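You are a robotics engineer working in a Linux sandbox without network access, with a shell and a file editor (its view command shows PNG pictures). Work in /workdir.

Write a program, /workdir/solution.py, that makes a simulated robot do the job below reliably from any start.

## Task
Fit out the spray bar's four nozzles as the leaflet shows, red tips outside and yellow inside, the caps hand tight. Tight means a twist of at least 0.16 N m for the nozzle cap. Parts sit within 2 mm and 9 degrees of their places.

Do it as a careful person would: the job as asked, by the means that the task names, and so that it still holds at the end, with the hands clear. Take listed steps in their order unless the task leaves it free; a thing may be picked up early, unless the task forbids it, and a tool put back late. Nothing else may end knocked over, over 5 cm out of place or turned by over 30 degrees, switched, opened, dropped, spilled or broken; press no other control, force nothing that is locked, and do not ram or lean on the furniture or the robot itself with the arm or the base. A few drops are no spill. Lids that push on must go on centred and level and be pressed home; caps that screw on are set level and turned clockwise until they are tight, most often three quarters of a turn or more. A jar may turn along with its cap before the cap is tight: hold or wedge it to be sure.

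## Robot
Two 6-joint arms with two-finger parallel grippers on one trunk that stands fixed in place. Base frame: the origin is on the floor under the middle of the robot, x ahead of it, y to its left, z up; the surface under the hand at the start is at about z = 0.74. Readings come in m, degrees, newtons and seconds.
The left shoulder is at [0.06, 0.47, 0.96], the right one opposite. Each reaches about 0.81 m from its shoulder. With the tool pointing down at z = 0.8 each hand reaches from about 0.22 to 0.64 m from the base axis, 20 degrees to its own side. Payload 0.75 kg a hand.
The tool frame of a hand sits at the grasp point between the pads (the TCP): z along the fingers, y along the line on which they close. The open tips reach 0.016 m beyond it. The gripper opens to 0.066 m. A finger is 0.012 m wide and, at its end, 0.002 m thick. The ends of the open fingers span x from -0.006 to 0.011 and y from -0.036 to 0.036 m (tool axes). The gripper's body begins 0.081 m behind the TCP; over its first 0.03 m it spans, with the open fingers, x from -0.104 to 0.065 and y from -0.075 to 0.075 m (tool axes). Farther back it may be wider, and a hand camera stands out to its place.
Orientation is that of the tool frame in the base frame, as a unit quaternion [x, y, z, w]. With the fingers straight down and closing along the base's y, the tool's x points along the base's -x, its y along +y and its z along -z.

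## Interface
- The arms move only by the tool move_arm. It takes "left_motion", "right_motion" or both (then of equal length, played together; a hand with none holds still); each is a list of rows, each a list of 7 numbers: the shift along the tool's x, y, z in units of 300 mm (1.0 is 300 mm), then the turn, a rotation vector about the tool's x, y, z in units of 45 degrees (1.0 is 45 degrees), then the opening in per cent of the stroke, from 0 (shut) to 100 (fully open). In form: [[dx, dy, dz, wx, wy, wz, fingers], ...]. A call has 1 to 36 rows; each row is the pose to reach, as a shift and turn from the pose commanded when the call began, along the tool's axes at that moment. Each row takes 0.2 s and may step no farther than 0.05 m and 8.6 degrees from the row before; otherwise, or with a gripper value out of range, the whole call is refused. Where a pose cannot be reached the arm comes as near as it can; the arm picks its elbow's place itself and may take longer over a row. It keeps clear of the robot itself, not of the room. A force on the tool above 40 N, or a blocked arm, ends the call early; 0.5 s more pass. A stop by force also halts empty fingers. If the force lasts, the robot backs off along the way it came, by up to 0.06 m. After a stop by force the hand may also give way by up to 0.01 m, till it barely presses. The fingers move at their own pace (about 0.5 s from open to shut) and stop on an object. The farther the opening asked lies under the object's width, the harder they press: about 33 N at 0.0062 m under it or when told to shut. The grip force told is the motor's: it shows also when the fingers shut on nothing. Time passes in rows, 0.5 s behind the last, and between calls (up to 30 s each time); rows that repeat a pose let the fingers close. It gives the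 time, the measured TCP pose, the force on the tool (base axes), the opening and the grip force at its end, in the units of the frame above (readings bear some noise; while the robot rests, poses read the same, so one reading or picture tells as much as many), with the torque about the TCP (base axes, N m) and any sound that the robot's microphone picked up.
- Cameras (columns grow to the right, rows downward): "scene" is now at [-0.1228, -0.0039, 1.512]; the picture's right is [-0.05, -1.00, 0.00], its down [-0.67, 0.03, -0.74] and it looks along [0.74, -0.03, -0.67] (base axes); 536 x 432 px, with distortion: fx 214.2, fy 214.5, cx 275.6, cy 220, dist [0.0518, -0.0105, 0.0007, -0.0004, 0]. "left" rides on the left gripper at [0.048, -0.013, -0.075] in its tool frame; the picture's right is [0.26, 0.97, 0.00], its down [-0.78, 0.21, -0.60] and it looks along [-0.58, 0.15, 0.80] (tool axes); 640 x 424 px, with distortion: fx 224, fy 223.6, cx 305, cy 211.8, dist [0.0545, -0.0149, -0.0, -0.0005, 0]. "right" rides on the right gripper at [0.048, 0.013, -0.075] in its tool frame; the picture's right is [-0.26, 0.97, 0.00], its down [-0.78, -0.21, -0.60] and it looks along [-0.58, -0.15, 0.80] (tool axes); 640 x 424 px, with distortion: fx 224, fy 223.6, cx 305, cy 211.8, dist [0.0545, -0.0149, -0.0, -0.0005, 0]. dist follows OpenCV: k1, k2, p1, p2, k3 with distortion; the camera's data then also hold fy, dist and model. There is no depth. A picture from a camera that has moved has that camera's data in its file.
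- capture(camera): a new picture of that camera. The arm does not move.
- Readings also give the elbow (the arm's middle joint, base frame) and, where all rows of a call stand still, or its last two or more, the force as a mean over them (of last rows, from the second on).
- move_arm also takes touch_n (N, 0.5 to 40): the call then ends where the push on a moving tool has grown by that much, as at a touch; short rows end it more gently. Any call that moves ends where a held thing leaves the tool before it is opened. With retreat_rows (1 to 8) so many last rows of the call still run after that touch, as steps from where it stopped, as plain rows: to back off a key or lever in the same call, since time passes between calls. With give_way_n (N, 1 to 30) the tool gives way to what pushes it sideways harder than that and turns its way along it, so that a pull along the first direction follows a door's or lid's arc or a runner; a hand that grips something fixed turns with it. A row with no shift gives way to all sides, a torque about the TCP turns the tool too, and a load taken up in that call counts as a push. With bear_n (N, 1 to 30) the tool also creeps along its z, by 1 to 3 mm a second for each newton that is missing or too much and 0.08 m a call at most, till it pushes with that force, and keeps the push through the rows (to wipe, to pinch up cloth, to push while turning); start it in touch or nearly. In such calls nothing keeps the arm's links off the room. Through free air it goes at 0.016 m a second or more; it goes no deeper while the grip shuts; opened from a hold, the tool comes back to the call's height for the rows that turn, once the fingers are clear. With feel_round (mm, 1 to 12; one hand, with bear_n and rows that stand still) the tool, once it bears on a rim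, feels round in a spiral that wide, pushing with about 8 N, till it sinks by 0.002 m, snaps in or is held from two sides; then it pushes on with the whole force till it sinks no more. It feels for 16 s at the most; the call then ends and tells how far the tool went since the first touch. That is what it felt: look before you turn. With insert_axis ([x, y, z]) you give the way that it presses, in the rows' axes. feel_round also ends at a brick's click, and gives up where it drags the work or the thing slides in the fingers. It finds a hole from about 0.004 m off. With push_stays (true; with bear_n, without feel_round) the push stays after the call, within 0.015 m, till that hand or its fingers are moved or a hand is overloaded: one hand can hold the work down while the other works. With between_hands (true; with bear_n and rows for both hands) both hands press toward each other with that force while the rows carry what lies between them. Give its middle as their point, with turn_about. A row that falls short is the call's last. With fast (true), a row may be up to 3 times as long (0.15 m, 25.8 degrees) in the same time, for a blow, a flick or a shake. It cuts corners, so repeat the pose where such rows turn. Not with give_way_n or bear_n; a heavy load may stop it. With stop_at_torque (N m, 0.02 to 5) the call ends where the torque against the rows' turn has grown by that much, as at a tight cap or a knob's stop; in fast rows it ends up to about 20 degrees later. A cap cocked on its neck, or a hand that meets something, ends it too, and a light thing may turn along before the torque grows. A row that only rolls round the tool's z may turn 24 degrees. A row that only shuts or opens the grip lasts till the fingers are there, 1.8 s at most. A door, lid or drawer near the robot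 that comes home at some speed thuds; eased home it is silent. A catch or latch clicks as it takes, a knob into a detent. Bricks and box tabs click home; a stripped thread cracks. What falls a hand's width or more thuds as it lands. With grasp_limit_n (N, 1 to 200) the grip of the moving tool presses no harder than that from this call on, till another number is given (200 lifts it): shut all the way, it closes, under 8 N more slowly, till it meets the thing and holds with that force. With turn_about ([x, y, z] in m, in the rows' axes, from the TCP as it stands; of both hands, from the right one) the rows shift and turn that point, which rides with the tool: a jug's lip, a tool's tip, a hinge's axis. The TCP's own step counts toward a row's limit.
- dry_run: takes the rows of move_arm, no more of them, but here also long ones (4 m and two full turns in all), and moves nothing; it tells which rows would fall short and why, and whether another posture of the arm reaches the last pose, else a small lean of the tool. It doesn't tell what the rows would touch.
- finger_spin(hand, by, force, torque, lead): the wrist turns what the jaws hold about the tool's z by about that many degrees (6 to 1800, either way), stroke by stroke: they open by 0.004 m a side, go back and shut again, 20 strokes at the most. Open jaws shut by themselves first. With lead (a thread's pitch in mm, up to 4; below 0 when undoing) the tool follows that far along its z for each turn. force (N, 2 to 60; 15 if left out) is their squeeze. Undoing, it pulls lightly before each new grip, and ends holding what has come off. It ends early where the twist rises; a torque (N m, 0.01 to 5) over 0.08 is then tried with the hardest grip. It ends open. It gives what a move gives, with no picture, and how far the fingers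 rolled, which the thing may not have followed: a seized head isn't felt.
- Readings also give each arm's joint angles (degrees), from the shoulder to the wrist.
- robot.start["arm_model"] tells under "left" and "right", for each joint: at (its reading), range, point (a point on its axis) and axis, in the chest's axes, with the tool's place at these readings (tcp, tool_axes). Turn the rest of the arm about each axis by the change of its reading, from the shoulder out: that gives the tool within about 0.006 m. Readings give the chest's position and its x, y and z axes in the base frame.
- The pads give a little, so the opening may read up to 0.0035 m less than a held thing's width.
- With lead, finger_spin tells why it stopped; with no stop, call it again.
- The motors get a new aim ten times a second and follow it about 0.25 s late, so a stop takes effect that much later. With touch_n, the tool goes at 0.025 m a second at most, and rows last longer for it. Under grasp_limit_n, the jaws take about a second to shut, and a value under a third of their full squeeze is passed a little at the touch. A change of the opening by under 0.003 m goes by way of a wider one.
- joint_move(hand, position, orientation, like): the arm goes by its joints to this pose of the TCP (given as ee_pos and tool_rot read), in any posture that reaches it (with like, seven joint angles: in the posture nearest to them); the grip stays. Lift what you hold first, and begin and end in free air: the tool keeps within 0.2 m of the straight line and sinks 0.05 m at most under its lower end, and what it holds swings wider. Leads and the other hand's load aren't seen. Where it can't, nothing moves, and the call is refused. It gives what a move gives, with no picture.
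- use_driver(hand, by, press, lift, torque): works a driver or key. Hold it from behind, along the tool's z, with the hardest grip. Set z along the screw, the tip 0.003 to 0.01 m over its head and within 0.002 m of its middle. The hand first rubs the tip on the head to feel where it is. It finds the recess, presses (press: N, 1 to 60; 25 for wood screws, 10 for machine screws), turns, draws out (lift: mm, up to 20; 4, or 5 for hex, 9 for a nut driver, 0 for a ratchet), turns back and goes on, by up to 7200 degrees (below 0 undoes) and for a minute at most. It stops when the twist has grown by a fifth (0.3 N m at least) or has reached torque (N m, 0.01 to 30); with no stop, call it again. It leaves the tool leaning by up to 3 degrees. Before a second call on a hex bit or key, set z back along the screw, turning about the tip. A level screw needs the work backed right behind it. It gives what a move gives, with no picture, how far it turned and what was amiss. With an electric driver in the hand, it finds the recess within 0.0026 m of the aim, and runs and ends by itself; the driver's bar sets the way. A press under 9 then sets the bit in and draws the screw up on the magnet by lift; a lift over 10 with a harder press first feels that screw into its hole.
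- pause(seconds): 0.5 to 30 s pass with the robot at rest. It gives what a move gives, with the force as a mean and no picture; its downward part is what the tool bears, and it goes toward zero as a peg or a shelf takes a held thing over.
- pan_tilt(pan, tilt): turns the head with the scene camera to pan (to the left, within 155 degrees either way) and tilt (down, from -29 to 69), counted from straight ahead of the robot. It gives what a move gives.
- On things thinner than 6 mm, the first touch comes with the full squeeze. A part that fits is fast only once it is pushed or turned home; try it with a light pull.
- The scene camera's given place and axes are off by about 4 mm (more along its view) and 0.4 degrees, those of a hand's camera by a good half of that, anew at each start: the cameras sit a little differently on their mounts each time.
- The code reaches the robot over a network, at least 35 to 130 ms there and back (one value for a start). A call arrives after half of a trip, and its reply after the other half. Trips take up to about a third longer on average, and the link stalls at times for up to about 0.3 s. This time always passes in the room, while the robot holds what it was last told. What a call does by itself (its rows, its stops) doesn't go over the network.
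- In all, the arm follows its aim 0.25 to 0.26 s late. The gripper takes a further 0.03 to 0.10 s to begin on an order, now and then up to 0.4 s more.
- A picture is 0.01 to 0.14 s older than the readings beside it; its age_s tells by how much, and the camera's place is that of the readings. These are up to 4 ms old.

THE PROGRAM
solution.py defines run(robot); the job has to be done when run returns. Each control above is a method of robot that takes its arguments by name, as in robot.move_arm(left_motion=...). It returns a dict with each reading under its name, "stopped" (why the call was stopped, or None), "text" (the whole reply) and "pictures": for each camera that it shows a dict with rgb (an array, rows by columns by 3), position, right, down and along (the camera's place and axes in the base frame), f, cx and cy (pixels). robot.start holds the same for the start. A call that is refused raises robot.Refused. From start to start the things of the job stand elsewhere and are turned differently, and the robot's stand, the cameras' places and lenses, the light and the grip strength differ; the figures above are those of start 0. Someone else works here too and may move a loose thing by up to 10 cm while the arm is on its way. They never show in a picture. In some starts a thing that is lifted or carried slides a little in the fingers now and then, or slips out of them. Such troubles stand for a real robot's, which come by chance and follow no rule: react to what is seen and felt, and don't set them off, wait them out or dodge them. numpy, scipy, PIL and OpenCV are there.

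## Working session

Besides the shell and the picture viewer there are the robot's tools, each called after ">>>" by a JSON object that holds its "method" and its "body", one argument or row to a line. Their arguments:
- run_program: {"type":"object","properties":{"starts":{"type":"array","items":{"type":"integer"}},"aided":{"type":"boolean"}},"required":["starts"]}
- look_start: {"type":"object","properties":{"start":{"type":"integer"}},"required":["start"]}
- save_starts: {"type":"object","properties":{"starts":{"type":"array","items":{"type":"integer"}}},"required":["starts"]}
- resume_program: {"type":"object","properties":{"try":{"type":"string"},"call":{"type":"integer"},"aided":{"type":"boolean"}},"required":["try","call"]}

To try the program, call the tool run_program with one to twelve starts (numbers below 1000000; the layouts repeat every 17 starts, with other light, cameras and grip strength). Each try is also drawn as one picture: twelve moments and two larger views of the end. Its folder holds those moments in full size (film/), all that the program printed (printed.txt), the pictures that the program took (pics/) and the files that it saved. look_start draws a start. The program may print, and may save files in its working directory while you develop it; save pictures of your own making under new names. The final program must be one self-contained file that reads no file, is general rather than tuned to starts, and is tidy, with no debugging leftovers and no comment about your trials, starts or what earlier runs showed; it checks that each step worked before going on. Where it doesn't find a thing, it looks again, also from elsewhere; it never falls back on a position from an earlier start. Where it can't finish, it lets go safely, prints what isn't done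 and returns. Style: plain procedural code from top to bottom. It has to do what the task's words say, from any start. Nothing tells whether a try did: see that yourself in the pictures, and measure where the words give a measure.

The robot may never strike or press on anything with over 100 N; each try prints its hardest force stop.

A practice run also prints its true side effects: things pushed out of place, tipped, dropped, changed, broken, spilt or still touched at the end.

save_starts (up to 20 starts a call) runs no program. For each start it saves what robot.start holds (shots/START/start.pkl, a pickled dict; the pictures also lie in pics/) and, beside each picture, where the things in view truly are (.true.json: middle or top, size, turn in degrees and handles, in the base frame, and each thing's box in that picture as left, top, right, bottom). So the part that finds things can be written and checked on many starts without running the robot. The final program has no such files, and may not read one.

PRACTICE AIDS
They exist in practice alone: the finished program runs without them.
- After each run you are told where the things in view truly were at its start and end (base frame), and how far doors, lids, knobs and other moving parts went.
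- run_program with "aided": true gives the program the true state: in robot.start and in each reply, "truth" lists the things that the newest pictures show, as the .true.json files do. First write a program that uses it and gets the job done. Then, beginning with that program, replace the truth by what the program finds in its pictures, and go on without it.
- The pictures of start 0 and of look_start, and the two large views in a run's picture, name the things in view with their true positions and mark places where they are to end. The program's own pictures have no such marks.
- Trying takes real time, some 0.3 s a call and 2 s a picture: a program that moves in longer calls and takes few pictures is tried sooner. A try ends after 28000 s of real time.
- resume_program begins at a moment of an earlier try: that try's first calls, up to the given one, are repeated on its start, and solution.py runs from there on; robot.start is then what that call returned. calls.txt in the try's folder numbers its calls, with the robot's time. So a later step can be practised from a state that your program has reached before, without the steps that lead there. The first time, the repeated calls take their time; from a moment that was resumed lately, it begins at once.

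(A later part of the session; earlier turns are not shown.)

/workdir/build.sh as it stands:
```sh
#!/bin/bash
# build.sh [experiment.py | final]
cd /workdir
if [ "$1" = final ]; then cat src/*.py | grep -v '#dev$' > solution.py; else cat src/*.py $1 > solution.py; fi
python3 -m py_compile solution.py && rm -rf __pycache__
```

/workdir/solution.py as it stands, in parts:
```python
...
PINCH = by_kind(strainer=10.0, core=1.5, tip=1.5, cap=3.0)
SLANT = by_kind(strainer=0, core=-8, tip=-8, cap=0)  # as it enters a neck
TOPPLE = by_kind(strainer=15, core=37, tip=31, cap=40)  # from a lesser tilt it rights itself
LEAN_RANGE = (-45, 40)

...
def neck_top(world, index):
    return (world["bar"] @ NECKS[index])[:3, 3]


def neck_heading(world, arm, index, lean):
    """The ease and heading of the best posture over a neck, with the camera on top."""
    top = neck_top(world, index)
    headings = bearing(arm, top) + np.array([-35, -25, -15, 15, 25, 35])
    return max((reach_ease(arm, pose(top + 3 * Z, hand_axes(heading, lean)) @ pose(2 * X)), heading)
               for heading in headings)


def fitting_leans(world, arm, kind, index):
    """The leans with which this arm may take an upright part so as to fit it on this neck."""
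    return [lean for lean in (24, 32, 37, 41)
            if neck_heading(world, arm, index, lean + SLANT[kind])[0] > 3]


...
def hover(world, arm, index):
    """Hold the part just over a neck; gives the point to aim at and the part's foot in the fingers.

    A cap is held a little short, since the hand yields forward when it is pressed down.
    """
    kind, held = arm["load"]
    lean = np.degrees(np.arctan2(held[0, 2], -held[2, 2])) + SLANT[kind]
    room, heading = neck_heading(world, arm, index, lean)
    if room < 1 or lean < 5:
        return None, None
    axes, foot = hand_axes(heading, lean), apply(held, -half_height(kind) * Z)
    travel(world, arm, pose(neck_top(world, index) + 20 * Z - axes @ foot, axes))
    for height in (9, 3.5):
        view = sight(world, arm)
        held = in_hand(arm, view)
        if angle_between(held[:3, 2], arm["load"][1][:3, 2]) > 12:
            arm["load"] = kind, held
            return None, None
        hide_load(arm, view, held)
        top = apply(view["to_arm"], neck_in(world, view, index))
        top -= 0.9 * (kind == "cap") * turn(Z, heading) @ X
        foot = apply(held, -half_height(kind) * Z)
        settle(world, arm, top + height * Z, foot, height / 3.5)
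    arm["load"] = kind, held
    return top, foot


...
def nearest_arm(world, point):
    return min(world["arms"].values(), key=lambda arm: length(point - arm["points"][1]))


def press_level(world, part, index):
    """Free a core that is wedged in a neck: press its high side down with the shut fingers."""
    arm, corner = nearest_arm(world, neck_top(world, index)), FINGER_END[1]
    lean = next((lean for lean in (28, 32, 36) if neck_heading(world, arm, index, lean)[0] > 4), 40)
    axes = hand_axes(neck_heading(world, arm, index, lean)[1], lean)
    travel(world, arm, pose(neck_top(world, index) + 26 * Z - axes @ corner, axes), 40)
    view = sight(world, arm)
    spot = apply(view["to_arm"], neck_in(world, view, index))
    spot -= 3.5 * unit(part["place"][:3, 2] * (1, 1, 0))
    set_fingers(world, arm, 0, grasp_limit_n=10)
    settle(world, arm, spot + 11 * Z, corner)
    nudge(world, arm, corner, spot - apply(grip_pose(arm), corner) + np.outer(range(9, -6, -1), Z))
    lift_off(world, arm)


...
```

```bash
cd /workdir && for f in runs/03[4-9]*/notes.txt runs/04[0-27]*/notes.txt; do n=$(grep -cE "pick \w+ cap \[ *[0-9]+ +37 " $f); [ $n -gt 0 ] && echo -n "$f:$n:$(grep -c 'down cap' $f)  "; done; echo
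rm -rf src_049; cp -r src src_049; python3 - <<'E'
import glob
def sub(old,new):
    hits=[f for f in glob.glob('src/*.py') if old in open(f).read()]
    assert len(hits)==1,(old,hits)
    s=open(hits[0]).read(); assert s.count(old)==1; open(hits[0],'w').write(s.replace(old,new))
sub('''    return [lean for lean in (24, 32, 37, 41)
            if neck_heading(world, arm, index, lean + SLANT[kind])[0] > 3]
''','''    leans = [lean for lean in (24, 32, 37, 41)
             if neck_heading(world, arm, index, lean + SLANT[kind])[0] > STEADY + 1]
    return leans or ([41] if arm is nearest_arm(world, neck_top(world, index)) else [])
''')
sub('''cap=0)  # as it enters a neck
''','''cap=0)  # as it enters a neck
STEADY = 4.5  # the ease that work at a neck needs: a straighter elbow wanders in small moves
''')
sub('''    A cap is held a little short, since the hand yields forward when it is pressed down.
''','''    A stretched arm leans its hand a little more, which bends the elbow. A cap is held a little
    short, since the hand yields forward when it is pressed down.
''')
sub('''    room, heading = neck_heading(world, arm, index, lean)
    if room < 1 or lean < 5:
''','''    lean += np.clip(STEADY - neck_heading(world, arm, index, lean)[0], 0, 1 - 0.4 * SLANT[kind])
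    room, heading = neck_heading(world, arm, index, lean)
    if room < 2 or lean < 5:
''')
sub('''    lean = next((lean for lean in (28, 32, 36) if neck_heading(world, arm, index, lean)[0] > 4), 40)
''','''    lean = next((lean for lean in (28, 32, 36)
                 if neck_heading(world, arm, index, lean)[0] > STEADY), 40)
''')
E
./build.sh final; diff old/solution_049.py solution.py; awk 'length>100' solution.py; grep -n "fitting_leans" solution.py; sed -n '/^def plan_release/,/^def refit_part/p' solution.py
cat > t66.py <<'E'
import sys,pickle,glob,numpy as np,importlib.util
def load(p):
    sp=importlib.util.spec_from_file_location('S',p); S=importlib.util.module_from_spec(sp); sp.loader.exec_module(S); return S
O,N=load('old/solution_049.py'),load('solution.py'); seen=set()
for f in sorted(glob.glob('runs/04[0-27]*/s4.pkl')):
    s=int(f.split('start')[1].split('/')[0])
    if s%17 in seen: continue
    seen.add(s%17); w=pickle.load(open(f,'rb')); out=[]
    for i in range(4):
        for kind in ('core','cap'):
            for h,a in w['arms'].items():
                o,n=O.fitting_leans(w,a,kind,i),N.fitting_leans(w,a,kind,i)
                el=''
                if n:
                    lean=n[0]+N.SLANT[kind]-1.5
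                    lean+=np.clip(N.STEADY-N.neck_heading(w,a,i,lean)[0],0,1-0.4*N.SLANT[kind])
                    room=N.neck_heading(w,a,i,lean)[0]
                    if room<6: el=' room %.1f slant %.1f'%(room,lean-n[0]+1.5)
                if o!=n or el: out.append(f'n{i+1} {kind} {h[0]} {o[:1]}->{n[:1]}{el}')
    print('L%d'%(s%17),'; '.join(out))
E
python3 t66.py; rm -rf __pycache__
```

```text
runs/034_start68/notes.txt:15:109  runs/034_start78/notes.txt:1:6  runs/034_start84/notes.txt:1:5  runs/038_start237/notes.txt:1:9  runs/040_start237/notes.txt:1:6  runs/041_start306/notes.txt:1:5  runs/041_start316/notes.txt:1:5  runs/047_start2016/notes.txt:1:7  runs/047_start322/notes.txt:1:5  runs/047_start401/notes.txt:1:5  runs/047_start402/notes.txt:1:8  
1050a1051
> STEADY = 4.5  # the ease that work at a neck needs: a straighter elbow wanders in small moves
1172,1173c1173,1175
<     return [lean for lean in (24, 32, 37, 41)
<             if neck_heading(world, arm, index, lean + SLANT[kind])[0] > 3]
---
>     leans = [lean for lean in (24, 32, 37, 41)
>              if neck_heading(world, arm, index, lean + SLANT[kind])[0] > STEADY + 1]
>     return leans or ([41] if arm is nearest_arm(world, neck_top(world, index)) else [])
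1326c1328,1329
<     A cap is held a little short, since the hand yields forward when it is pressed down.
---
>     A stretched arm leans its hand a little more, which bends the elbow. A cap is held a little
>     short, since the hand yields forward when it is pressed down.
1329a1333
>     lean += np.clip(STEADY - neck_heading(world, arm, index, lean)[0], 0, 1 - 0.4 * SLANT[kind])
1331c1335
<     if room < 1 or lean < 5:
---
>     if room < 2 or lean < 5:
1402c1406,1407
<     lean = next((lean for lean in (28, 32, 36) if neck_heading(world, arm, index, lean)[0] > 4), 40)
---
>     lean = next((lean for lean in (28, 32, 36)
>                  if neck_heading(world, arm, index, lean)[0] > STEADY), 40)
1171:def fitting_leans(world, arm, kind, index):
1620:    set_down(world, arm, wanted, taker, fitting_leans(world, taker, part["kind"], index))
1630:    leans = {hand: fitting_leans(world, arm, kind, index) if upright else []
def plan_release(world, arm, kind, held, wanted, taker=None, leans=()):
    """Where to set a held part down: upright if the hand can lean so far, else on its side.

    A part that ends upright is put where the taker, if there is one, can take it with these leans.
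    """
    upright = np.degrees(np.arctan2(held[0, 2], -held[2, 2]))
    lean = np.clip(upright, *LEAN_RANGE)
    stands = abs(upright - lean) < TOPPLE[kind]
    if not stands:
        lean = np.clip(upright - 90 * np.sign(upright), *LEAN_RANGE)
    for spot in free_spots(world, wanted)[:40]:
        points, choices = obstacles(world, spot), []
        for swing in range(0, 360, 20) if stands else (-100, -80, 80, 100):
            axes = hand_axes(bearing(arm, spot) + swing, lean)
            place = pose(spot + depth_below(kind, axes @ held[:3, :3]) * Z, axes @ held[:3, :3])
            grip = place @ inverse(held)
            grip = shifted(grip, max(0.0, spot[2] + 1 - lowest_corner(grip)) * Z)
            choices.append((merit(world, arm, grip, open_width(kind), points), grip, place))
        value, grip, place = max(choices, key=lambda choice: choice[0])
        part = make_part(kind, pose(spot + half_height(kind) * Z) if stands else place, 1.0)
        if value > 6 and not (stands and taker and plan_grasp(world, taker, part, leans)[0] < 6):
            return grip, part
    raise RuntimeError(f"there is no room to set a {kind} down")


# ---------------------------------------------------------------- handling

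SEATS = by_kind(strainer=-25.0, core=-9.0, tip=2.5, cap=-1.0)  # its middle, over the neck's top
SQUEEZE = by_kind(strainer=10, core=20, tip=15, cap=20)  # N
LEEWAY = by_kind(strainer=2.2, core=1.1, tip=1.5, cap=2.2)  # of a grasp
INNER_PARTS = ("strainer", "core")  # they drop into the bore, with the fingers on its rim


def refit_part(world, view, part):
L7 n3 core r [32]->[37]; n3 cap l [37]->[41]; n3 cap r [24]->[32]
L13 n3 core r [32]->[37]; n3 cap l [41]->[41] room 5.0 slant 0.0; n3 cap r [24]->[32]
L16 n2 core l [41]->[41] room 5.7 slant -5.1; n2 core r [41]->[]
L9 n2 core l [32]->[32] room 5.0 slant -6.9; n2 cap l [24]->[24] room 4.8 slant 1.0; n3 cap l [41]->[]
L12 n4 cap l [41]->[]
L2 n2 core l [32]->[32] room 4.8 slant -8.0; n2 cap l [24]->[24] room 4.8 slant 0.0; n3 core r [37]->[37] room 4.7 slant -7.6; n3 cap l [41]->[]
L4 n4 cap l [41]->[41] room 4.6 slant 0.5
L8 n2 core l [32]->[32] room 5.6 slant -8.0; n2 core r [32]->[37]; n2 cap l [24]->[24] room 5.6 slant 0.0; n2 cap r [24]->[32]; n3 cap l [41]->[]
L0 n3 cap r [37]->[37] room 4.6 slant 0.2; n4 core r [24]->[32]
L1 n1 cap r [41]->[]; n2 core r [32]->[32] room 5.8 slant -8.0; n2 cap r [24]->[24] room 5.8 slant 0.0; n3 cap l [41]->[]
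L3 n2 core l [32]->[32] room 4.8 slant -8.0; n2 cap l [24]->[24] room 4.8 slant 0.0; n3 cap l [41]->[]
L5 n2 core l [32]->[32] room 4.6 slant -7.7; n2 cap l [24]->[24] room 4.6 slant 0.3; n3 core r [37]->[37] room 5.1 slant -8.0; n3 cap l [41]->[]
L6 n2 core r [32]->[37]; n2 cap r [24]->[32]; n3 cap l [41]->[]
L10 n3 core r [32]->[37]; n3 cap r [24]->[32]; n4 cap l [41]->[]
L15 n3 cap l [41]->[]
L11 n2 core l [24]->[24] room 6.0 slant -8.0; n3 core l [37]->[41]; n3 cap r [37]->[41]
```

```bash
cd /workdir && cp solution.py old/solution_059.py
```

```text
(no output)
```

>>> {"method": "run_program", "body": {
  "starts": [5116,5111,5107,5113,5102,5109,5105,5103,5108,5110,5104,5100]
}}

```text
start 5116: the program ran to its end; ended at 1914 s after 911 calls; force stops 0; side effects: none; picture: runs/059_start5116/film.png
truly, at the start (base frame, m): nozzle strainer middle [0.403, -0.222, 0.766], turned -172.0 degrees; swirl core middle [0.443, 0.003, 0.758], turned -54.0 degrees; red spray tip middle [0.562, -0.371, 0.748], turned -171.0 degrees; nozzle strainer middle [0.512, -0.009, 0.766], turned -2.0 degrees; swirl core middle [0.347, 0.079, 0.747], turned -29.0 degrees; yellow spray tip middle [0.441, -0.322, 0.761], turned -172.0 degrees; nozzle strainer middle [0.337, -0.045, 0.752], turned -52.0 degrees; swirl core middle [0.553, 0.245, 0.758], turned 14.0 degrees; yellow spray tip middle [0.525, 0.039, 0.761], turned 141.0 degrees; swirl core middle [0.381, 0.263, 0.758], turned -18.0 degrees; red spray tip middle [0.588, -0.249, 0.761], turned 97.0 degrees; nozzle cap middle [0.471, -0.416, 0.749], turned 124.0 degrees; nozzle cap middle [0.466, 0.131, 0.763], turned -127.0 degrees; nozzle cap middle [0.394, 0.041, 0.763], turned 35.0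 degrees; nozzle cap middle [0.472, -0.057, 0.763], turned -169.0 degrees; blue spray tip middle [0.49, -0.284, 0.761], turned -90.0 degrees
truly, at the end (base frame, m): yellow spray tip middle [0.58, 0.006, 0.811], turned 84.0 degrees; nozzle cap middle [0.58, -0.174, 0.803], turned -7.0 degrees; nozzle cap middle [0.58, 0.096, 0.803], turned -41.0 degrees; nozzle cap middle [0.58, 0.006, 0.803], turned 13.0 degrees; nozzle cap middle [0.58, -0.084, 0.803], turned 49.0 degrees; spark plug packet middle [0.48, -0.525, 0.75], turned -6.0 degrees; service kit box left front ear middle [0.426, -0.63, 0.741], turned to -0.0 degrees (shut 90.0, open 0.0); service kit box left side middle [0.513, -0.63, 0.741], turned to 0.0 degrees (shut 90.0, open 0.0); fuel filter packet middle [0.6, -0.525, 0.75], turned -85.0 degrees; service kit box inner wall middle [0.375, -0.75, 0.741], turned to -0.0 degrees (shut 90.0, open 0.0); service kit box wall top middle [0.401, -0.75, 0.741], turned to -0.0 degrees (shut 90.0, open 0.0); service kit box front wall middle [0.428, -0.75, 0.741], turned to -0.0 degrees (shut 90.0, open 0.0); service kit box left back ear middle [0.598, -0.63, 0.741], turned to 0.0 degrees (shut 90.0, open 0.0); service kit box middle [0.513, -0.75, 0.741], turned -90.0 degrees; service kit box back wall middle [0.599, -0.75, 0.741], turned to -0.0 degrees (shut 90.0, open 0.0); service kit box left lid wing middle [0.681, -0.641, 0.741], turned to 0.0 degrees (shut 90.0, open 0.0)
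truly, parts that move: service kit box left front ear turns from 90 (shut) to 0 (open) degrees: -0 at the start, -0 to -0 on the way, -0 at the end; service kit box left side turns from 90 (shut) to 0 (open) degrees: 0 at the start, 0 to 0 on the way, 0 at the end; service kit box inner wall turns from 90 (shut) to 0 (open) degrees: -0 at the start, -0 to -0 on the way, -0 at the end; service kit box wall top turns from 90 (shut) to 0 (open) degrees: -0 at the start, -0 to -0 on the way, -0 at the end; service kit box left back ear turns from 90 (shut) to 0 (open) degrees: 0 at the start, 0 to 0 on the way, 0 at the end; service kit box front wall turns from 90 (shut) to 0 (open) degrees: -0 at the start, -0 to -0 on the way, -0 at the end; service kit box back wall turns from 90 (shut) to 0 (open) degrees: -0 at the start, -0 to -0 on the way, -0 at the end; service kit box left lid wing turns from 90 (shut) to 0 (open) degrees: 0 at the start, 0 to 0 on the way, 0 at the end
All four nozzles are fitted out, and their caps are tight.

start 5111: the program ran to its end; ended at 2016 s after 938 calls; force stops 0; side effects: none; picture: runs/059_start5111/film.png
truly, at the start (base frame, m): nozzle strainer middle [0.47, 0.207, 0.766], turned 119.0 degrees; swirl core middle [0.501, 0.345, 0.758], turned -122.0 degrees; red spray tip middle [0.37, 0.147, 0.761], turned -38.0 degrees; nozzle strainer middle [0.364, 0.244, 0.766], turned -54.0 degrees; swirl core middle [0.409, 0.064, 0.758], turned 145.0 degrees; yellow spray tip middle [0.513, -0.251, 0.761], turned -95.0 degrees; nozzle strainer middle [0.534, 0.289, 0.766], turned 146.0 degrees; swirl core middle [0.376, -0.092, 0.758], turned -147.0 degrees; yellow spray tip middle [0.347, 0.204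, 0.748], turned 71.0 degrees; nozzle strainer middle [0.434, 0.268, 0.766], turned 143.0 degrees; swirl core middle [0.434, 0.345, 0.758], turned -84.0 degrees; red spray tip middle [0.532, -0.204, 0.761], turned 14.0 degrees; nozzle cap middle [0.434, -0.247, 0.763], turned 134.0 degrees; nozzle cap middle [0.497, 0.085, 0.763], turned 10.0 degrees; nozzle cap middle [0.368, -0.036, 0.763], turned 47.0 degrees; nozzle cap middle [0.481, -0.054, 0.763], turned 151.0 degrees
truly, at the end (base frame, m): red spray tip middle [0.581, 0.194, 0.811], turned 55.0 degrees; yellow spray tip middle [0.58, 0.014, 0.811], turned -31.0 degrees; yellow spray tip middle [0.581, 0.104, 0.811], turned 101.0 degrees; red spray tip middle [0.58, -0.076, 0.811], turned 57.0 degrees; nozzle cap middle [0.58, -0.076, 0.803], turned -143.0 degrees; nozzle cap middle [0.58, 0.194, 0.803], turned -13.0 degrees; nozzle cap middle [0.58, 0.104, 0.803], turned 87.0 degrees; nozzle cap middle [0.58, 0.014, 0.803], turned 20.0 degrees; service kit box left front ear middle [0.426, -0.53, 0.741], turned to -0.0 degrees (shut 90.0, open 0.0); spark plug packet middle [0.48, -0.425, 0.75], turned -6.0 degrees; service kit box inner wall middle [0.375, -0.65, 0.741], turned to -0.0 degrees (shut 90.0, open 0.0); service kit box wall top middle [0.401, -0.65, 0.741], turned to -0.0 degrees (shut 90.0, open 0.0); service kit box left side middle [0.513, -0.53, 0.741], turned to 0.0 degrees (shut 90.0, open 0.0); service kit box front wall middle [0.428, -0.65, 0.741], turned to -0.0 degrees (shut 90.0, open 0.0); service kit box middle [0.513, -0.65, 0.741], turned -90.0 degrees; fuel filter packet middle [0.6, -0.425, 0.75], turned -85.0 degrees
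truly, parts that move: service kit box left front ear turns from 90 (shut) to 0 (open) degrees: -0 at the start, -0 to -0 on the way, -0 at the end; service kit box left side turns from 90 (shut) to 0 (open) degrees: 0 at the start, 0 to 0 on the way, 0 at the end; service kit box inner wall turns from 90 (shut) to 0 (open) degrees: -0 at the start, -0 to -0 on the way, -0 at the end; service kit box wall top turns from 90 (shut) to 0 (open) degrees: -0 at the start, -0 to -0 on the way, -0 at the end; service kit box front wall turns from 90 (shut) to 0 (open) degrees: -0 at the start, -0 to -0 on the way, -0 at the end; service kit box left back ear turns from 90 (shut) to 0 (open) degrees: 0 at the start, 0 to 0 on the way, 0 at the end; service kit box right front ear turns from 90 (shut) to 0 (open) degrees: -0 at the start, -0 to -0 on the way, -0 at the end; service kit box left lid wing turns from 90 (shut) to 0 (open) degrees: 0 at the start, 0 to 0 on the way, 0 at the end
Trouble at nozzle 1: a cap is not where it was.
All four nozzles are fitted out, and their caps are tight.

start 5107: the program ran to its end; ended at 1794 s after 845 calls; force stops 0; side effects: none; picture: runs/059_start5107/film.png
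truly, at the start (base frame, m): nozzle strainer middle [0.48, 0.346, 0.752], turned 98.0 degrees; swirl core middle [0.42, 0.011, 0.758], turned 33.0 degrees; red spray tip middle [0.37, -0.09, 0.761], turned 18.0 degrees; nozzle strainer middle [0.371, 0.149, 0.766], turned 126.0 degrees; nozzle strainer middle [0.398, 0.309, 0.766], turned 160.0 degrees; swirl core middle [0.544, 0.326, 0.758], turned -88.0 degrees; yellow spray tip middle [0.384, -0.026, 0.761], turned -114.0 degrees; nozzle strainer middle [0.532, 0.193, 0.766], turned 164.0 degrees; swirl core middle [0.338, 0.232, 0.744], turned 26.0 degrees; red spray tip middle [0.375, 0.085, 0.761], turned 48.0 degrees; nozzle cap middle [0.515, -0.334, 0.749], turned -174.0 degrees; nozzle cap middle [0.579, -0.209, 0.763], turned -114.0 degrees; nozzle cap middle [0.435, -0.059, 0.763], turned -154.0 degrees; nozzle cap middle [0.418, -0.286, 0.763], turned 91.0 degrees; blue spray tip middle [0.49, -0.05, 0.761], turned -90.0 degrees; blue spray tip middle [0.49, -0.234, 0.761], turned -90.0 degrees
truly, at the end (base frame, m): red spray tip middle [0.58, -0.125, 0.811], turned 58.0 degrees; yellow spray tip middle [0.58, -0.035, 0.811], turned 92.0 degrees; yellow spray tip middle [0.581, 0.055, 0.811], turned -119.0 degrees; red spray tip middle [0.581, 0.145, 0.811], turned 148.0 degrees; nozzle cap middle [0.58, -0.125, 0.803], turned -24.0 degrees; nozzle cap middle [0.58, 0.055, 0.803], turned -161.0 degrees; nozzle cap middle [0.58, 0.145, 0.803], turned -56.0 degrees; nozzle cap middle [0.58, -0.035, 0.803], turned -63.0 degrees; spark plug packet middle [0.48, -0.475, 0.75], turned -6.0 degrees; service kit box left front ear middle [0.426, -0.58, 0.741], turned to -0.0 degrees (shut 90.0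, open 0.0); service kit box left side middle [0.514, -0.58, 0.741], turned to 0.0 degrees (shut 90.0, open 0.0); service kit box inner wall middle [0.375, -0.7, 0.741], turned to -0.0 degrees (shut 90.0, open 0.0); service kit box wall top middle [0.401, -0.7, 0.741], turned to -0.0 degrees (shut 90.0, open 0.0); service kit box front wall middle [0.428, -0.7, 0.741], turned to -0.0 degrees (shut 90.0, open 0.0); fuel filter packet middle [0.6, -0.475, 0.75], turned -85.0 degrees; blue spray tip middle [0.49, -0.234, 0.761], turned -90.0 degrees
truly, parts that move: service kit box left front ear turns from 90 (shut) to 0 (open) degrees: -0 at the start, -0 to -0 on the way, -0 at the end; service kit box left side turns from 90 (shut) to 0 (open) degrees: 0 at the start, 0 to 0 on the way, 0 at the end; service kit box inner wall turns from 90 (shut) to 0 (open) degrees: -0 at the start, -0 to -0 on the way, -0 at the end; service kit box wall top turns from 90 (shut) to 0 (open) degrees: -0 at the start, -0 to -0 on the way, -0 at the end; service kit box front wall turns from 90 (shut) to 0 (open) degrees: -0 at the start, -0 to -0 on the way, -0 at the end; service kit box left back ear turns from 90 (shut) to 0 (open) degrees: 0 at the start, 0 to 0 on the way, 0 at the end; service kit box left lid wing turns from 90 (shut) to 0 (open) degrees: 0 at the start, 0 to 0 on the way, 0 at the end
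All four nozzles are fitted out, and their caps are tight.

start 5113: the program ran to its end; ended at 1639 s after 779 calls; force stops 0; side effects: none; picture: runs/059_start5113/film.png
truly, at the start (base frame, m): nozzle strainer middle [0.386, 0.312, 0.766], turned 90.0 degrees; swirl core middle [0.401, -0.118, 0.758], turned 88.0 degrees; red spray tip middle [0.425, 0.201, 0.761], turned 8.0 degrees; nozzle strainer middle [0.543, -0.135, 0.766], turned 51.0 degrees; swirl core middle [0.363, 0.114, 0.758], turned -174.0 degrees; yellow spray tip middle [0.394, 0.01, 0.761], turned -137.0 degrees; nozzle strainer middle [0.364, -0.039, 0.766], turned -46.0 degrees; yellow spray tip middle [0.543, 0.146, 0.761], turned 80.0 degrees; nozzle strainer middle [0.363, 0.048, 0.766], turned -105.0 degrees; swirl core middle [0.514, 0.301, 0.758], turned 166.0 degrees; red spray tip middle [0.534, -0.288, 0.761], turned 115.0 degrees; nozzle cap middle [0.379, -0.275, 0.763], turned 6.0 degrees; nozzle cap middle [0.462, -0.297, 0.763], turned 116.0 degrees; nozzle cap middle [0.48, -0.162, 0.763], turned 100.0 degrees; nozzle cap middle [0.562, -0.344, 0.749], turned -11.0 degrees; spray bar board middle [0.505, 0.01, 0.752], turned -90.0 degrees
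truly, at the end (base frame, m): red spray tip middle [0.581, 0.145, 0.811], turned 122.0 degrees; yellow spray tip middle [0.58, -0.035, 0.811], turned 148.0 degrees; yellow spray tip middle [0.58, 0.055, 0.811], turned 61.0 degrees; red spray tip middle [0.58, -0.125, 0.811], turned 178.0 degrees; nozzle cap middle [0.58, 0.055, 0.803], turned 164.0 degrees; nozzle cap middle [0.58, -0.035, 0.803], turned 7.0 degrees; nozzle cap middle [0.58, 0.145, 0.803], turned 150.0 degrees; nozzle cap middle [0.58, -0.125, 0.803], turned -12.0 degrees; spark plug packet middle [0.48, -0.475, 0.75], turned -6.0 degrees; service kit box left front ear middle [0.426, -0.58, 0.741], turned to -0.0 degrees (shut 90.0, open 0.0); service kit box left side middle [0.513, -0.58, 0.741], turned to 0.0 degrees (shut 90.0, open 0.0); service kit box inner wall middle [0.375, -0.7, 0.741], turned to -0.0 degrees (shut 90.0, open 0.0); service kit box wall top middle [0.401, -0.7, 0.741], turned to -0.0 degrees (shut 90.0, open 0.0); service kit box front wall middle [0.428, -0.7, 0.741], turned to -0.0 degrees (shut 90.0, open 0.0); fuel filter packet middle [0.6, -0.475, 0.75], turned -85.0 degrees; blue spray tip middle [0.49, -0.234, 0.761], turned -90.0 degrees
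truly, parts that move: service kit box left front ear turns from 90 (shut) to 0 (open) degrees: -0 at the start, -0 to -0 on the way, -0 at the end; service kit box left side turns from 90 (shut) to 0 (open) degrees: 0 at the start, 0 to 0 on the way, 0 at the end; service kit box left back ear turns from 90 (shut) to 0 (open) degrees: 0 at the start, 0 to 0 on the way, 0 at the end; service kit box inner wall turns from 90 (shut) to 0 (open) degrees: -0 at the start, -0 to -0 on the way, -0 at the end; service kit box wall top turns from 90 (shut) to 0 (open) degrees: -0 at the start, -0 to -0 on the way, -0 at the end; service kit box front wall turns from 90 (shut) to 0 (open) degrees: -0 at the start, -0 to -0 on the way, -0 at the end
All four nozzles are fitted out, and their caps are tight.

start 5102: the program ran to its end; ended at 2160 s after 979 calls; force stops 0; side effects: none; picture: runs/059_start5102/film.png
truly, at the start (base frame, m): nozzle strainer middle [0.386, 0.069, 0.766], turned -115.0 degrees; swirl core middle [0.445, 0.143, 0.758], turned -147.0 degrees; red spray tip middle [0.486, 0.185, 0.761], turned -174.0 degrees; nozzle strainer middle [0.334, 0.21, 0.752], turned -7.0 degrees; swirl core middle [0.525, 0.249, 0.758], turned 103.0 degrees; yellow spray tip middle [0.485, -0.135, 0.761], turned 20.0 degrees; nozzle strainer middle [0.395, 0.338, 0.752], turned 166.0 degrees; swirl core middle [0.371, 0.176, 0.758], turned -99.0 degrees; yellow spray tip middle [0.395, 0.021, 0.761], turned 104.0 degrees; nozzle strainer middle [0.472, 0.286, 0.766], turned 47.0 degrees; swirl core middle [0.489, 0.016, 0.758], turned -143.0 degrees; red spray tip middle [0.333, -0.308, 0.747], turned 45.0 degrees; nozzle cap middle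 [0.546, -0.333, 0.749], turned -96.0 degrees; nozzle cap middle [0.534, -0.108, 0.763], turned 104.0 degrees; nozzle cap middle [0.49, -0.358, 0.749], turned 54.0 degrees; nozzle cap middle [0.545, -0.244, 0.763], turned 168.0 degrees
truly, at the end (base frame, m): red spray tip middle [0.58, 0.145, 0.811], turned -93.0 degrees; yellow spray tip middle [0.58, -0.035, 0.811], turned 3.0 degrees; yellow spray tip middle [0.58, 0.055, 0.811], turned -179.0 degrees; red spray tip middle [0.581, -0.125, 0.811], turned 153.0 degrees; nozzle cap middle [0.58, -0.035, 0.803], turned -132.0 degrees; nozzle cap middle [0.58, 0.145, 0.803], turned -160.0 degrees; nozzle cap middle [0.58, -0.125, 0.803], turned 41.0 degrees; nozzle cap middle [0.58, 0.055, 0.803], turned -137.0 degrees; spark plug packet middle [0.48, -0.475, 0.75], turned -6.0 degrees; service kit box left front ear middle [0.426, -0.58, 0.741], turned to -0.0 degrees (shut 90.0, open 0.0); service kit box left side middle [0.513, -0.58, 0.741], turned to 0.0 degrees (shut 90.0, open 0.0); service kit box inner wall middle [0.375, -0.7, 0.741], turned to -0.0 degrees (shut 90.0, open 0.0); service kit box wall top middle [0.401, -0.7, 0.741], turned to -0.0 degrees (shut 90.0, open 0.0); service kit box front wall middle [0.428, -0.7, 0.741], turned to -0.0 degrees (shut 90.0, open 0.0); fuel filter packet middle [0.6, -0.475, 0.75], turned -85.0 degrees; blue spray tip middle [0.49, -0.234, 0.761], turned -90.0 degrees
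truly, parts that move: service kit box left front ear turns from 90 (shut) to 0 (open) degrees: -0 at the start, -0 to -0 on the way, -0 at the end; service kit box left side turns from 90 (shut) to 0 (open) degrees: 0 at the start, 0 to 0 on the way, 0 at the end; service kit box inner wall turns from 90 (shut) to 0 (open) degrees: -0 at the start, -0 to -0 on the way, -0 at the end; service kit box wall top turns from 90 (shut) to 0 (open) degrees: -0 at the start, -0 to -0 on the way, -0 at the end; service kit box front wall turns from 90 (shut) to 0 (open) degrees: -0 at the start, -0 to -0 on the way, -0 at the end; service kit box left back ear turns from 90 (shut) to 0 (open) degrees: 0 at the start, 0 to 0 on the way, 0 at the end; service kit box back wall turns from 90 (shut) to 0 (open) degrees: -0 at the start, -0 to -0 on the way, -0 at the end; service kit box right front ear turns from 90 (shut) to 0 (open) degrees: -0 at the start, -0 to -0 on the way, -0 at the end
Trouble at nozzle 2: a strainer is not where it was.
All four nozzles are fitted out, and their caps are tight.

start 5109: the program ran to its end; ended at 1830 s after 836 calls; force stops 0; side effects: none; picture: runs/059_start5109/film.png
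truly, at the start (base frame, m): nozzle strainer middle [0.56, 0.312, 0.766], turned 176.0 degrees; swirl core middle [0.421, 0.008, 0.758], turned -156.0 degrees; red spray tip middle [0.404, 0.043, 0.761], turned 95.0 degrees; nozzle strainer middle [0.38, 0.09, 0.766], turned 145.0 degrees; swirl core middle [0.532, 0.176, 0.758], turned 107.0 degrees; yellow spray tip middle [0.384, -0.364, 0.748], turned -60.0 degrees; nozzle strainer middle [0.344, 0.111, 0.752], turned -12.0 degrees; swirl core middle [0.414, -0.038, 0.758], turned 107.0 degrees; yellow spray tip middle [0.383, -0.264, 0.761], turned 5.0 degrees; nozzle strainer middle [0.455, 0.312, 0.766], turned 142.0 degrees; swirl core middle [0.367, 0.019, 0.758], turned -96.0 degrees; red spray tip middle [0.404, -0.086, 0.761], turned 50.0 degrees; nozzle cap middle [0.361, -0.061, 0.763], turned 162.0 degrees; nozzle cap middle [0.478, -0.361, 0.749], turned -2.0 degrees; nozzle cap middle [0.531, -0.28, 0.763], turned -160.0 degrees; nozzle cap middle [0.431, -0.281, 0.763], turned 165.0 degrees
truly, at the end (base frame, m): red spray tip middle [0.581, 0.146, 0.811], turned 89.0 degrees; yellow spray tip middle [0.58, -0.035, 0.811], turned 58.0 degrees; yellow spray tip middle [0.581, 0.055, 0.811], turned -174.0 degrees; red spray tip middle [0.581, -0.124, 0.811], turned 93.0 degrees; nozzle cap middle [0.581, 0.145, 0.803], turned -152.0 degrees; nozzle cap middle [0.58, -0.125, 0.803], turned 123.0 degrees; nozzle cap middle [0.58, 0.055, 0.803], turned -20.0 degrees; nozzle cap middle [0.58, -0.035, 0.803], turned 116.0 degrees; spark plug packet middle [0.48, -0.475, 0.75], turned -6.0 degrees; service kit box left front ear middle [0.426, -0.58, 0.741], turned to -0.0 degrees (shut 90.0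, open 0.0); service kit box left side middle [0.514, -0.58, 0.741], turned to 0.0 degrees (shut 90.0, open 0.0); service kit box inner wall middle [0.375, -0.7, 0.741], turned to -0.0 degrees (shut 90.0, open 0.0); service kit box wall top middle [0.401, -0.7, 0.741], turned to -0.0 degrees (shut 90.0, open 0.0); service kit box front wall middle [0.428, -0.7, 0.741], turned to -0.0 degrees (shut 90.0, open 0.0); fuel filter packet middle [0.6, -0.475, 0.75], turned -85.0 degrees; blue spray tip middle [0.49, -0.234, 0.761], turned -90.0 degrees
truly, parts that move: service kit box left front ear turns from 90 (shut) to 0 (open) degrees: -0 at the start, -0 to -0 on the way, -0 at the end; service kit box left side turns from 90 (shut) to 0 (open) degrees: 0 at the start, 0 to 0 on the way, 0 at the end; service kit box inner wall turns from 90 (shut) to 0 (open) degrees: -0 at the start, -0 to -0 on the way, -0 at the end; service kit box wall top turns from 90 (shut) to 0 (open) degrees: -0 at the start, -0 to -0 on the way, -0 at the end; service kit box front wall turns from 90 (shut) to 0 (open) degrees: -0 at the start, -0 to -0 on the way, -0 at the end; service kit box left back ear turns from 90 (shut) to 0 (open) degrees: 0 at the start, 0 to 0 on the way, 0 at the end; service kit box left lid wing turns from 90 (shut) to 0 (open) degrees: 0 at the start, 0 to 0 on the way, 0 at the end
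All four nozzles are fitted out, and their caps are tight.

start 5105: the program ran to its end; ended at 2592 s after 1148 calls; force stops 0; side effects: none; picture: runs/059_start5105/film.png
truly, at the start (base frame, m): nozzle strainer middle [0.579, 0.273, 0.766], turned -114.0 degrees; swirl core middle [0.544, -0.199, 0.758], turned 69.0 degrees; nozzle strainer middle [0.538, 0.021, 0.766], turned -24.0 degrees; swirl core middle [0.478, -0.181, 0.758], turned 17.0 degrees; yellow spray tip middle [0.542, -0.302, 0.761], turned -5.0 degrees; nozzle strainer middle [0.521, 0.318, 0.766], turned -140.0 degrees; swirl core middle [0.371, 0.178, 0.758], turned -43.0 degrees; yellow spray tip middle [0.415, -0.308, 0.761], turned 70.0 degrees; nozzle strainer middle [0.335, 0.121, 0.752], turned -95.0 degrees; swirl core middle [0.347, 0.089, 0.747], turned 30.0 degrees; nozzle cap middle [0.398, 0.082, 0.763], turned 120.0 degrees; nozzle cap middle [0.51, 0.179, 0.763], turned 157.0 degrees; nozzle cap middle [0.332, -0.253, 0.755], turned -83.0 degrees; nozzle cap middle [0.468, -0.344, 0.749], turned 36.0 degrees; blue spray tip middle [0.49, -0.05, 0.761], turned -90.0 degrees; blue spray tip middle [0.49, -0.234, 0.761], turned -90.0 degrees
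truly, at the end (base frame, m): red spray tip middle [0.58, -0.124, 0.811], turned -91.0 degrees; yellow spray tip middle [0.58, 0.056, 0.811], turned 93.0 degrees; yellow spray tip middle [0.58, -0.034, 0.811], turned 179.0 degrees; red spray tip middle [0.58, 0.146, 0.811], turned 1.0 degrees; nozzle cap middle [0.58, 0.056, 0.803], turned 172.0 degrees; nozzle cap middle [0.58, 0.146, 0.803], turned 151.0 degrees; nozzle cap middle [0.58, -0.034, 0.803], turned -118.0 degrees; nozzle cap middle [0.58, -0.124, 0.803], turned 117.0 degrees; spark plug packet middle [0.48, -0.475, 0.75], turned -6.0 degrees; service kit box left front ear middle [0.426, -0.58, 0.741], turned to -0.0 degrees (shut 90.0, open 0.0); service kit box left side middle [0.513, -0.58, 0.741], turned to 0.0 degrees (shut 90.0, open 0.0); service kit box inner wall middle [0.375, -0.7, 0.741], turned to -0.0 degrees (shut 90.0, open 0.0); service kit box wall top middle [0.401, -0.7, 0.741], turned to -0.0 degrees (shut 90.0, open 0.0); service kit box front wall middle [0.428, -0.7, 0.741], turned to -0.0 degrees (shut 90.0, open 0.0); fuel filter packet middle [0.6, -0.475, 0.75], turned -85.0 degrees; blue spray tip middle [0.49, -0.234, 0.761], turned -90.0 degrees
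truly, parts that move: service kit box left front ear turns from 90 (shut) to 0 (open) degrees: -0 at the start, -0 to -0 on the way, -0 at the end; service kit box left side turns from 90 (shut) to 0 (open) degrees: 0 at the start, 0 to 0 on the way, 0 at the end; service kit box left back ear turns from 90 (shut) to 0 (open) degrees: 0 at the start, 0 to 0 on the way, 0 at the end; service kit box inner wall turns from 90 (shut) to 0 (open) degrees: -0 at the start, -0 to -0 on the way, -0 at the end; service kit box wall top turns from 90 (shut) to 0 (open) degrees: -0 at the start, -0 to -0 on the way, -0 at the end; service kit box front wall turns from 90 (shut) to 0 (open) degrees: -0 at the start, -0 to -0 on the way, -0 at the end; service kit box left lid wing turns from 90 (shut) to 0 (open) degrees: 0 at the start, 0 to 0 on the way, 0 at the end; service kit box back wall turns from 90 (shut) to 0 (open) degrees: -0 at the start, -0 to -0 on the way, -0 at the end
Trouble at nozzle 4: no loose core was found.
Trouble at nozzle 1: the fingers missed a red tip.
Trouble at nozzle 4: the fingers missed a red tip.
All four nozzles are fitted out, and their caps are tight.

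start 5103: the program ran to its end; ended at 2204 s after 982 calls; force stops 0; side effects: none; picture: runs/059_start5103/film.png
truly, at the start (base frame, m): nozzle strainer middle [0.453, 0.103, 0.766], turned -117.0 degrees; swirl core middle [0.423, 0.233, 0.758], turned -99.0 degrees; swirl core middle [0.542, 0.082, 0.758], turned 36.0 degrees; yellow spray tip middle [0.528, -0.171, 0.761], turned 46.0 degrees; nozzle strainer middle [0.389, -0.021, 0.766], turned 21.0 degrees; swirl core middle [0.436, 0.047, 0.758], turned -103.0 degrees; nozzle strainer middle [0.439, 0.298, 0.766], turned 146.0 degrees; swirl core middle [0.529, 0.281, 0.758], turned 97.0 degrees; red spray tip middle [0.346, -0.223, 0.748], turned 107.0 degrees; nozzle cap middle [0.405, -0.36, 0.749], turned -107.0 degrees; nozzle cap middle [0.465, -0.326, 0.749], turned -9.0 degrees; nozzle cap middle [0.51, -0.117, 0.763], turned 22.0 degrees; nozzle cap middle [0.549, -0.359, 0.749], turned 138.0 degrees; spray bar board middle [0.505, 0.01, 0.752], turned -90.0 degrees; blue spray tip middle [0.49, -0.234, 0.761], turned -90.0 degrees; spray bar pipe middle [0.595, 0.01, 0.781], turned -90.0 degrees
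truly, at the end (base frame, m): red spray tip middle [0.581, 0.145, 0.811], turned 28.0 degrees; yellow spray tip middle [0.58, -0.034, 0.811], turned -2.0 degrees; yellow spray tip middle [0.58, 0.056, 0.811], turned -96.0 degrees; red spray tip middle [0.58, -0.124, 0.811], turned -30.0 degrees; nozzle cap middle [0.58, -0.125, 0.803], turned 109.0 degrees; nozzle cap middle [0.58, 0.055, 0.803], turned 151.0 degrees; nozzle cap middle [0.581, 0.145, 0.803], turned -5.0 degrees; nozzle cap middle [0.58, -0.035, 0.803], turned -124.0 degrees; spark plug packet middle [0.48, -0.475, 0.75], turned -6.0 degrees; service kit box left front ear middle [0.426, -0.58, 0.741], turned to -0.0 degrees (shut 90.0, open 0.0); service kit box left side middle [0.513, -0.58, 0.741], turned to 0.0 degrees (shut 90.0, open 0.0); service kit box inner wall middle [0.375, -0.7, 0.741], turned to -0.0 degrees (shut 90.0, open 0.0); service kit box wall top middle [0.401, -0.7, 0.741], turned to -0.0 degrees (shut 90.0, open 0.0); service kit box front wall middle [0.428, -0.7, 0.741], turned to -0.0 degrees (shut 90.0, open 0.0); fuel filter packet middle [0.6, -0.475, 0.75], turned -85.0 degrees; blue spray tip middle [0.49, -0.234, 0.761], turned -90.0 degrees
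truly, parts that move: service kit box left front ear turns from 90 (shut) to 0 (open) degrees: -0 at the start, -0 to -0 on the way, -0 at the end; service kit box left side turns from 90 (shut) to 0 (open) degrees: 0 at the start, 0 to 0 on the way, 0 at the end; service kit box inner wall turns from 90 (shut) to 0 (open) degrees: -0 at the start, -0 to -0 on the way, -0 at the end; service kit box left back ear turns from 90 (shut) to 0 (open) degrees: 0 at the start, 0 to 0 on the way, 0 at the end; service kit box wall top turns from 90 (shut) to 0 (open) degrees: -0 at the start, -0 to -0 on the way, -0 at the end; service kit box front wall turns from 90 (shut) to 0 (open) degrees: -0 at the start, -0 to -0 on the way, -0 at the end; service kit box back wall turns from 90 (shut) to 0 (open) degrees: -0 at the start, -0 to -0 on the way, -0 at the end; service kit box right front ear turns from 90 (shut) to 0 (open) degrees: -0 at the start, -0 to -0 on the way, -0 at the end
Trouble at nozzle 4: a strainer is not where it was.
All four nozzles are fitted out, and their caps are tight.

start 5108: the program ran to its end; ended at 1935 s after 837 calls; force stops 0; side effects: none; picture: runs/059_start5108/film.png
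truly, at the start (base frame, m): nozzle strainer middle [0.407, 0.243, 0.766], turned -29.0 degrees; swirl core middle [0.293, 0.014, 0.744], turned -111.0 degrees; red spray tip middle [0.531, -0.34, 0.761], turned 84.0 degrees; nozzle strainer middle [0.316, 0.193, 0.766], turned -152.0 degrees; swirl core middle [0.507, 0.139, 0.758], turned -91.0 degrees; yellow spray tip middle [0.393, -0.078, 0.761], turned -73.0 degrees; nozzle strainer middle [0.479, -0.163, 0.766], turned 103.0 degrees; swirl core middle [0.429, 0.072, 0.758], turned 39.0 degrees; yellow spray tip middle [0.288, -0.21, 0.748], turned -19.0 degrees; nozzle strainer middle [0.461, 0.285, 0.752], turned -143.0 degrees; swirl core middle [0.505, 0.216, 0.758], turned 165.0 degrees; red spray tip middle [0.328, -0.237, 0.761], turned 33.0 degrees; nozzle cap middle [0.356, -0.398, 0.749], turned 41.0 degrees; nozzle cap middle [0.281, -0.093, 0.755], turned 87.0 degrees; nozzle cap middle [0.369, -0.033, 0.763], turned 143.0 degrees; nozzle cap middle [0.335, -0.316, 0.763], turned 178.0 degrees
truly, at the end (base frame, m): yellow spray tip middle [0.531, 0.005, 0.811], turned -59.0 degrees; nozzle cap middle [0.53, -0.085, 0.803], turned -72.0 degrees; nozzle cap middle [0.53, -0.175, 0.803], turned -43.0 degrees; nozzle cap middle [0.53, 0.095, 0.803], turned 67.0 degrees; nozzle cap middle [0.53, 0.005, 0.803], turned -106.0 degrees; spark plug packet middle [0.43, -0.525, 0.75], turned -6.0 degrees; service kit box left front ear middle [0.376, -0.63, 0.741], turned to -0.0 degrees (shut 90.0, open 0.0); service kit box left side middle [0.463, -0.63, 0.741], turned to 0.0 degrees (shut 90.0, open 0.0); blue spray tip middle [0.44, -0.284, 0.761], turned -90.0 degrees; fuel filter packet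 middle [0.55, -0.525, 0.75], turned -85.0 degrees; service kit box left back ear middle [0.548, -0.63, 0.741], turned to 0.0 degrees (shut 90.0, open 0.0); service kit box inner wall middle [0.325, -0.75, 0.741], turned to -0.0 degrees (shut 90.0, open 0.0); service kit box wall top middle [0.351, -0.75, 0.741], turned to -0.0 degrees (shut 90.0, open 0.0); service kit box front wall middle [0.378, -0.75, 0.741], turned to -0.0 degrees (shut 90.0, open 0.0); service kit box middle [0.463, -0.75, 0.741], turned -90.0 degrees; service kit box left lid wing middle [0.631, -0.641, 0.741], turned to 0.0 degrees (shut 90.0, open 0.0)
truly, parts that move: service kit box left front ear turns from 90 (shut) to 0 (open) degrees: -0 at the start, -0 to -0 on the way, -0 at the end; service kit box left side turns from 90 (shut) to 0 (open) degrees: 0 at the start, 0 to 0 on the way, 0 at the end; service kit box left back ear turns from 90 (shut) to 0 (open) degrees: 0 at the start, 0 to 0 on the way, 0 at the end; service kit box inner wall turns from 90 (shut) to 0 (open) degrees: -0 at the start, -0 to -0 on the way, -0 at the end; service kit box wall top turns from 90 (shut) to 0 (open) degrees: -0 at the start, -0 to -0 on the way, -0 at the end; service kit box front wall turns from 90 (shut) to 0 (open) degrees: -0 at the start, -0 to -0 on the way, -0 at the end; service kit box left lid wing turns from 90 (shut) to 0 (open) degrees: 0 at the start, 0 to 0 on the way, 0 at the end
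All four nozzles are fitted out, and their caps are tight.

start 5110: the program ran to its end; ended at 2242 s after 977 calls; force stops 0; side effects: none; picture: runs/059_start5110/film.png
truly, at the start (base frame, m): nozzle strainer middle [0.467, 0.398, 0.746], turned 130.0 degrees; swirl core middle [0.412, 0.187, 0.758], turned 51.0 degrees; red spray tip middle [0.37, 0.095, 0.761], turned -121.0 degrees; nozzle strainer middle [0.34, 0.241, 0.766], turned -163.0 degrees; swirl core middle [0.478, -0.017, 0.758], turned 126.0 degrees; yellow spray tip middle [0.382, 0.015, 0.761], turned -47.0 degrees; nozzle strainer middle [0.316, 0.001, 0.766], turned -42.0 degrees; swirl core middle [0.507, 0.254, 0.758], turned 38.0 degrees; yellow spray tip middle [0.37, -0.175, 0.761], turned -46.0 degrees; swirl core middle [0.489, 0.149, 0.758], turned 161.0 degrees; nozzle cap middle [0.318, -0.279, 0.749], turned -54.0 degrees; nozzle cap middle [0.405, -0.096, 0.763], turned -70.0 degrees; nozzle cap middle [0.294, 0.095, 0.757], turned -25.0 degrees; nozzle cap middle [0.308, -0.129, 0.763], turned -34.0 degrees; blue spray tip middle [0.44, 0.0, 0.761], turned -90.0 degrees; blue spray tip middle [0.44, -0.184, 0.761], turned -90.0 degrees
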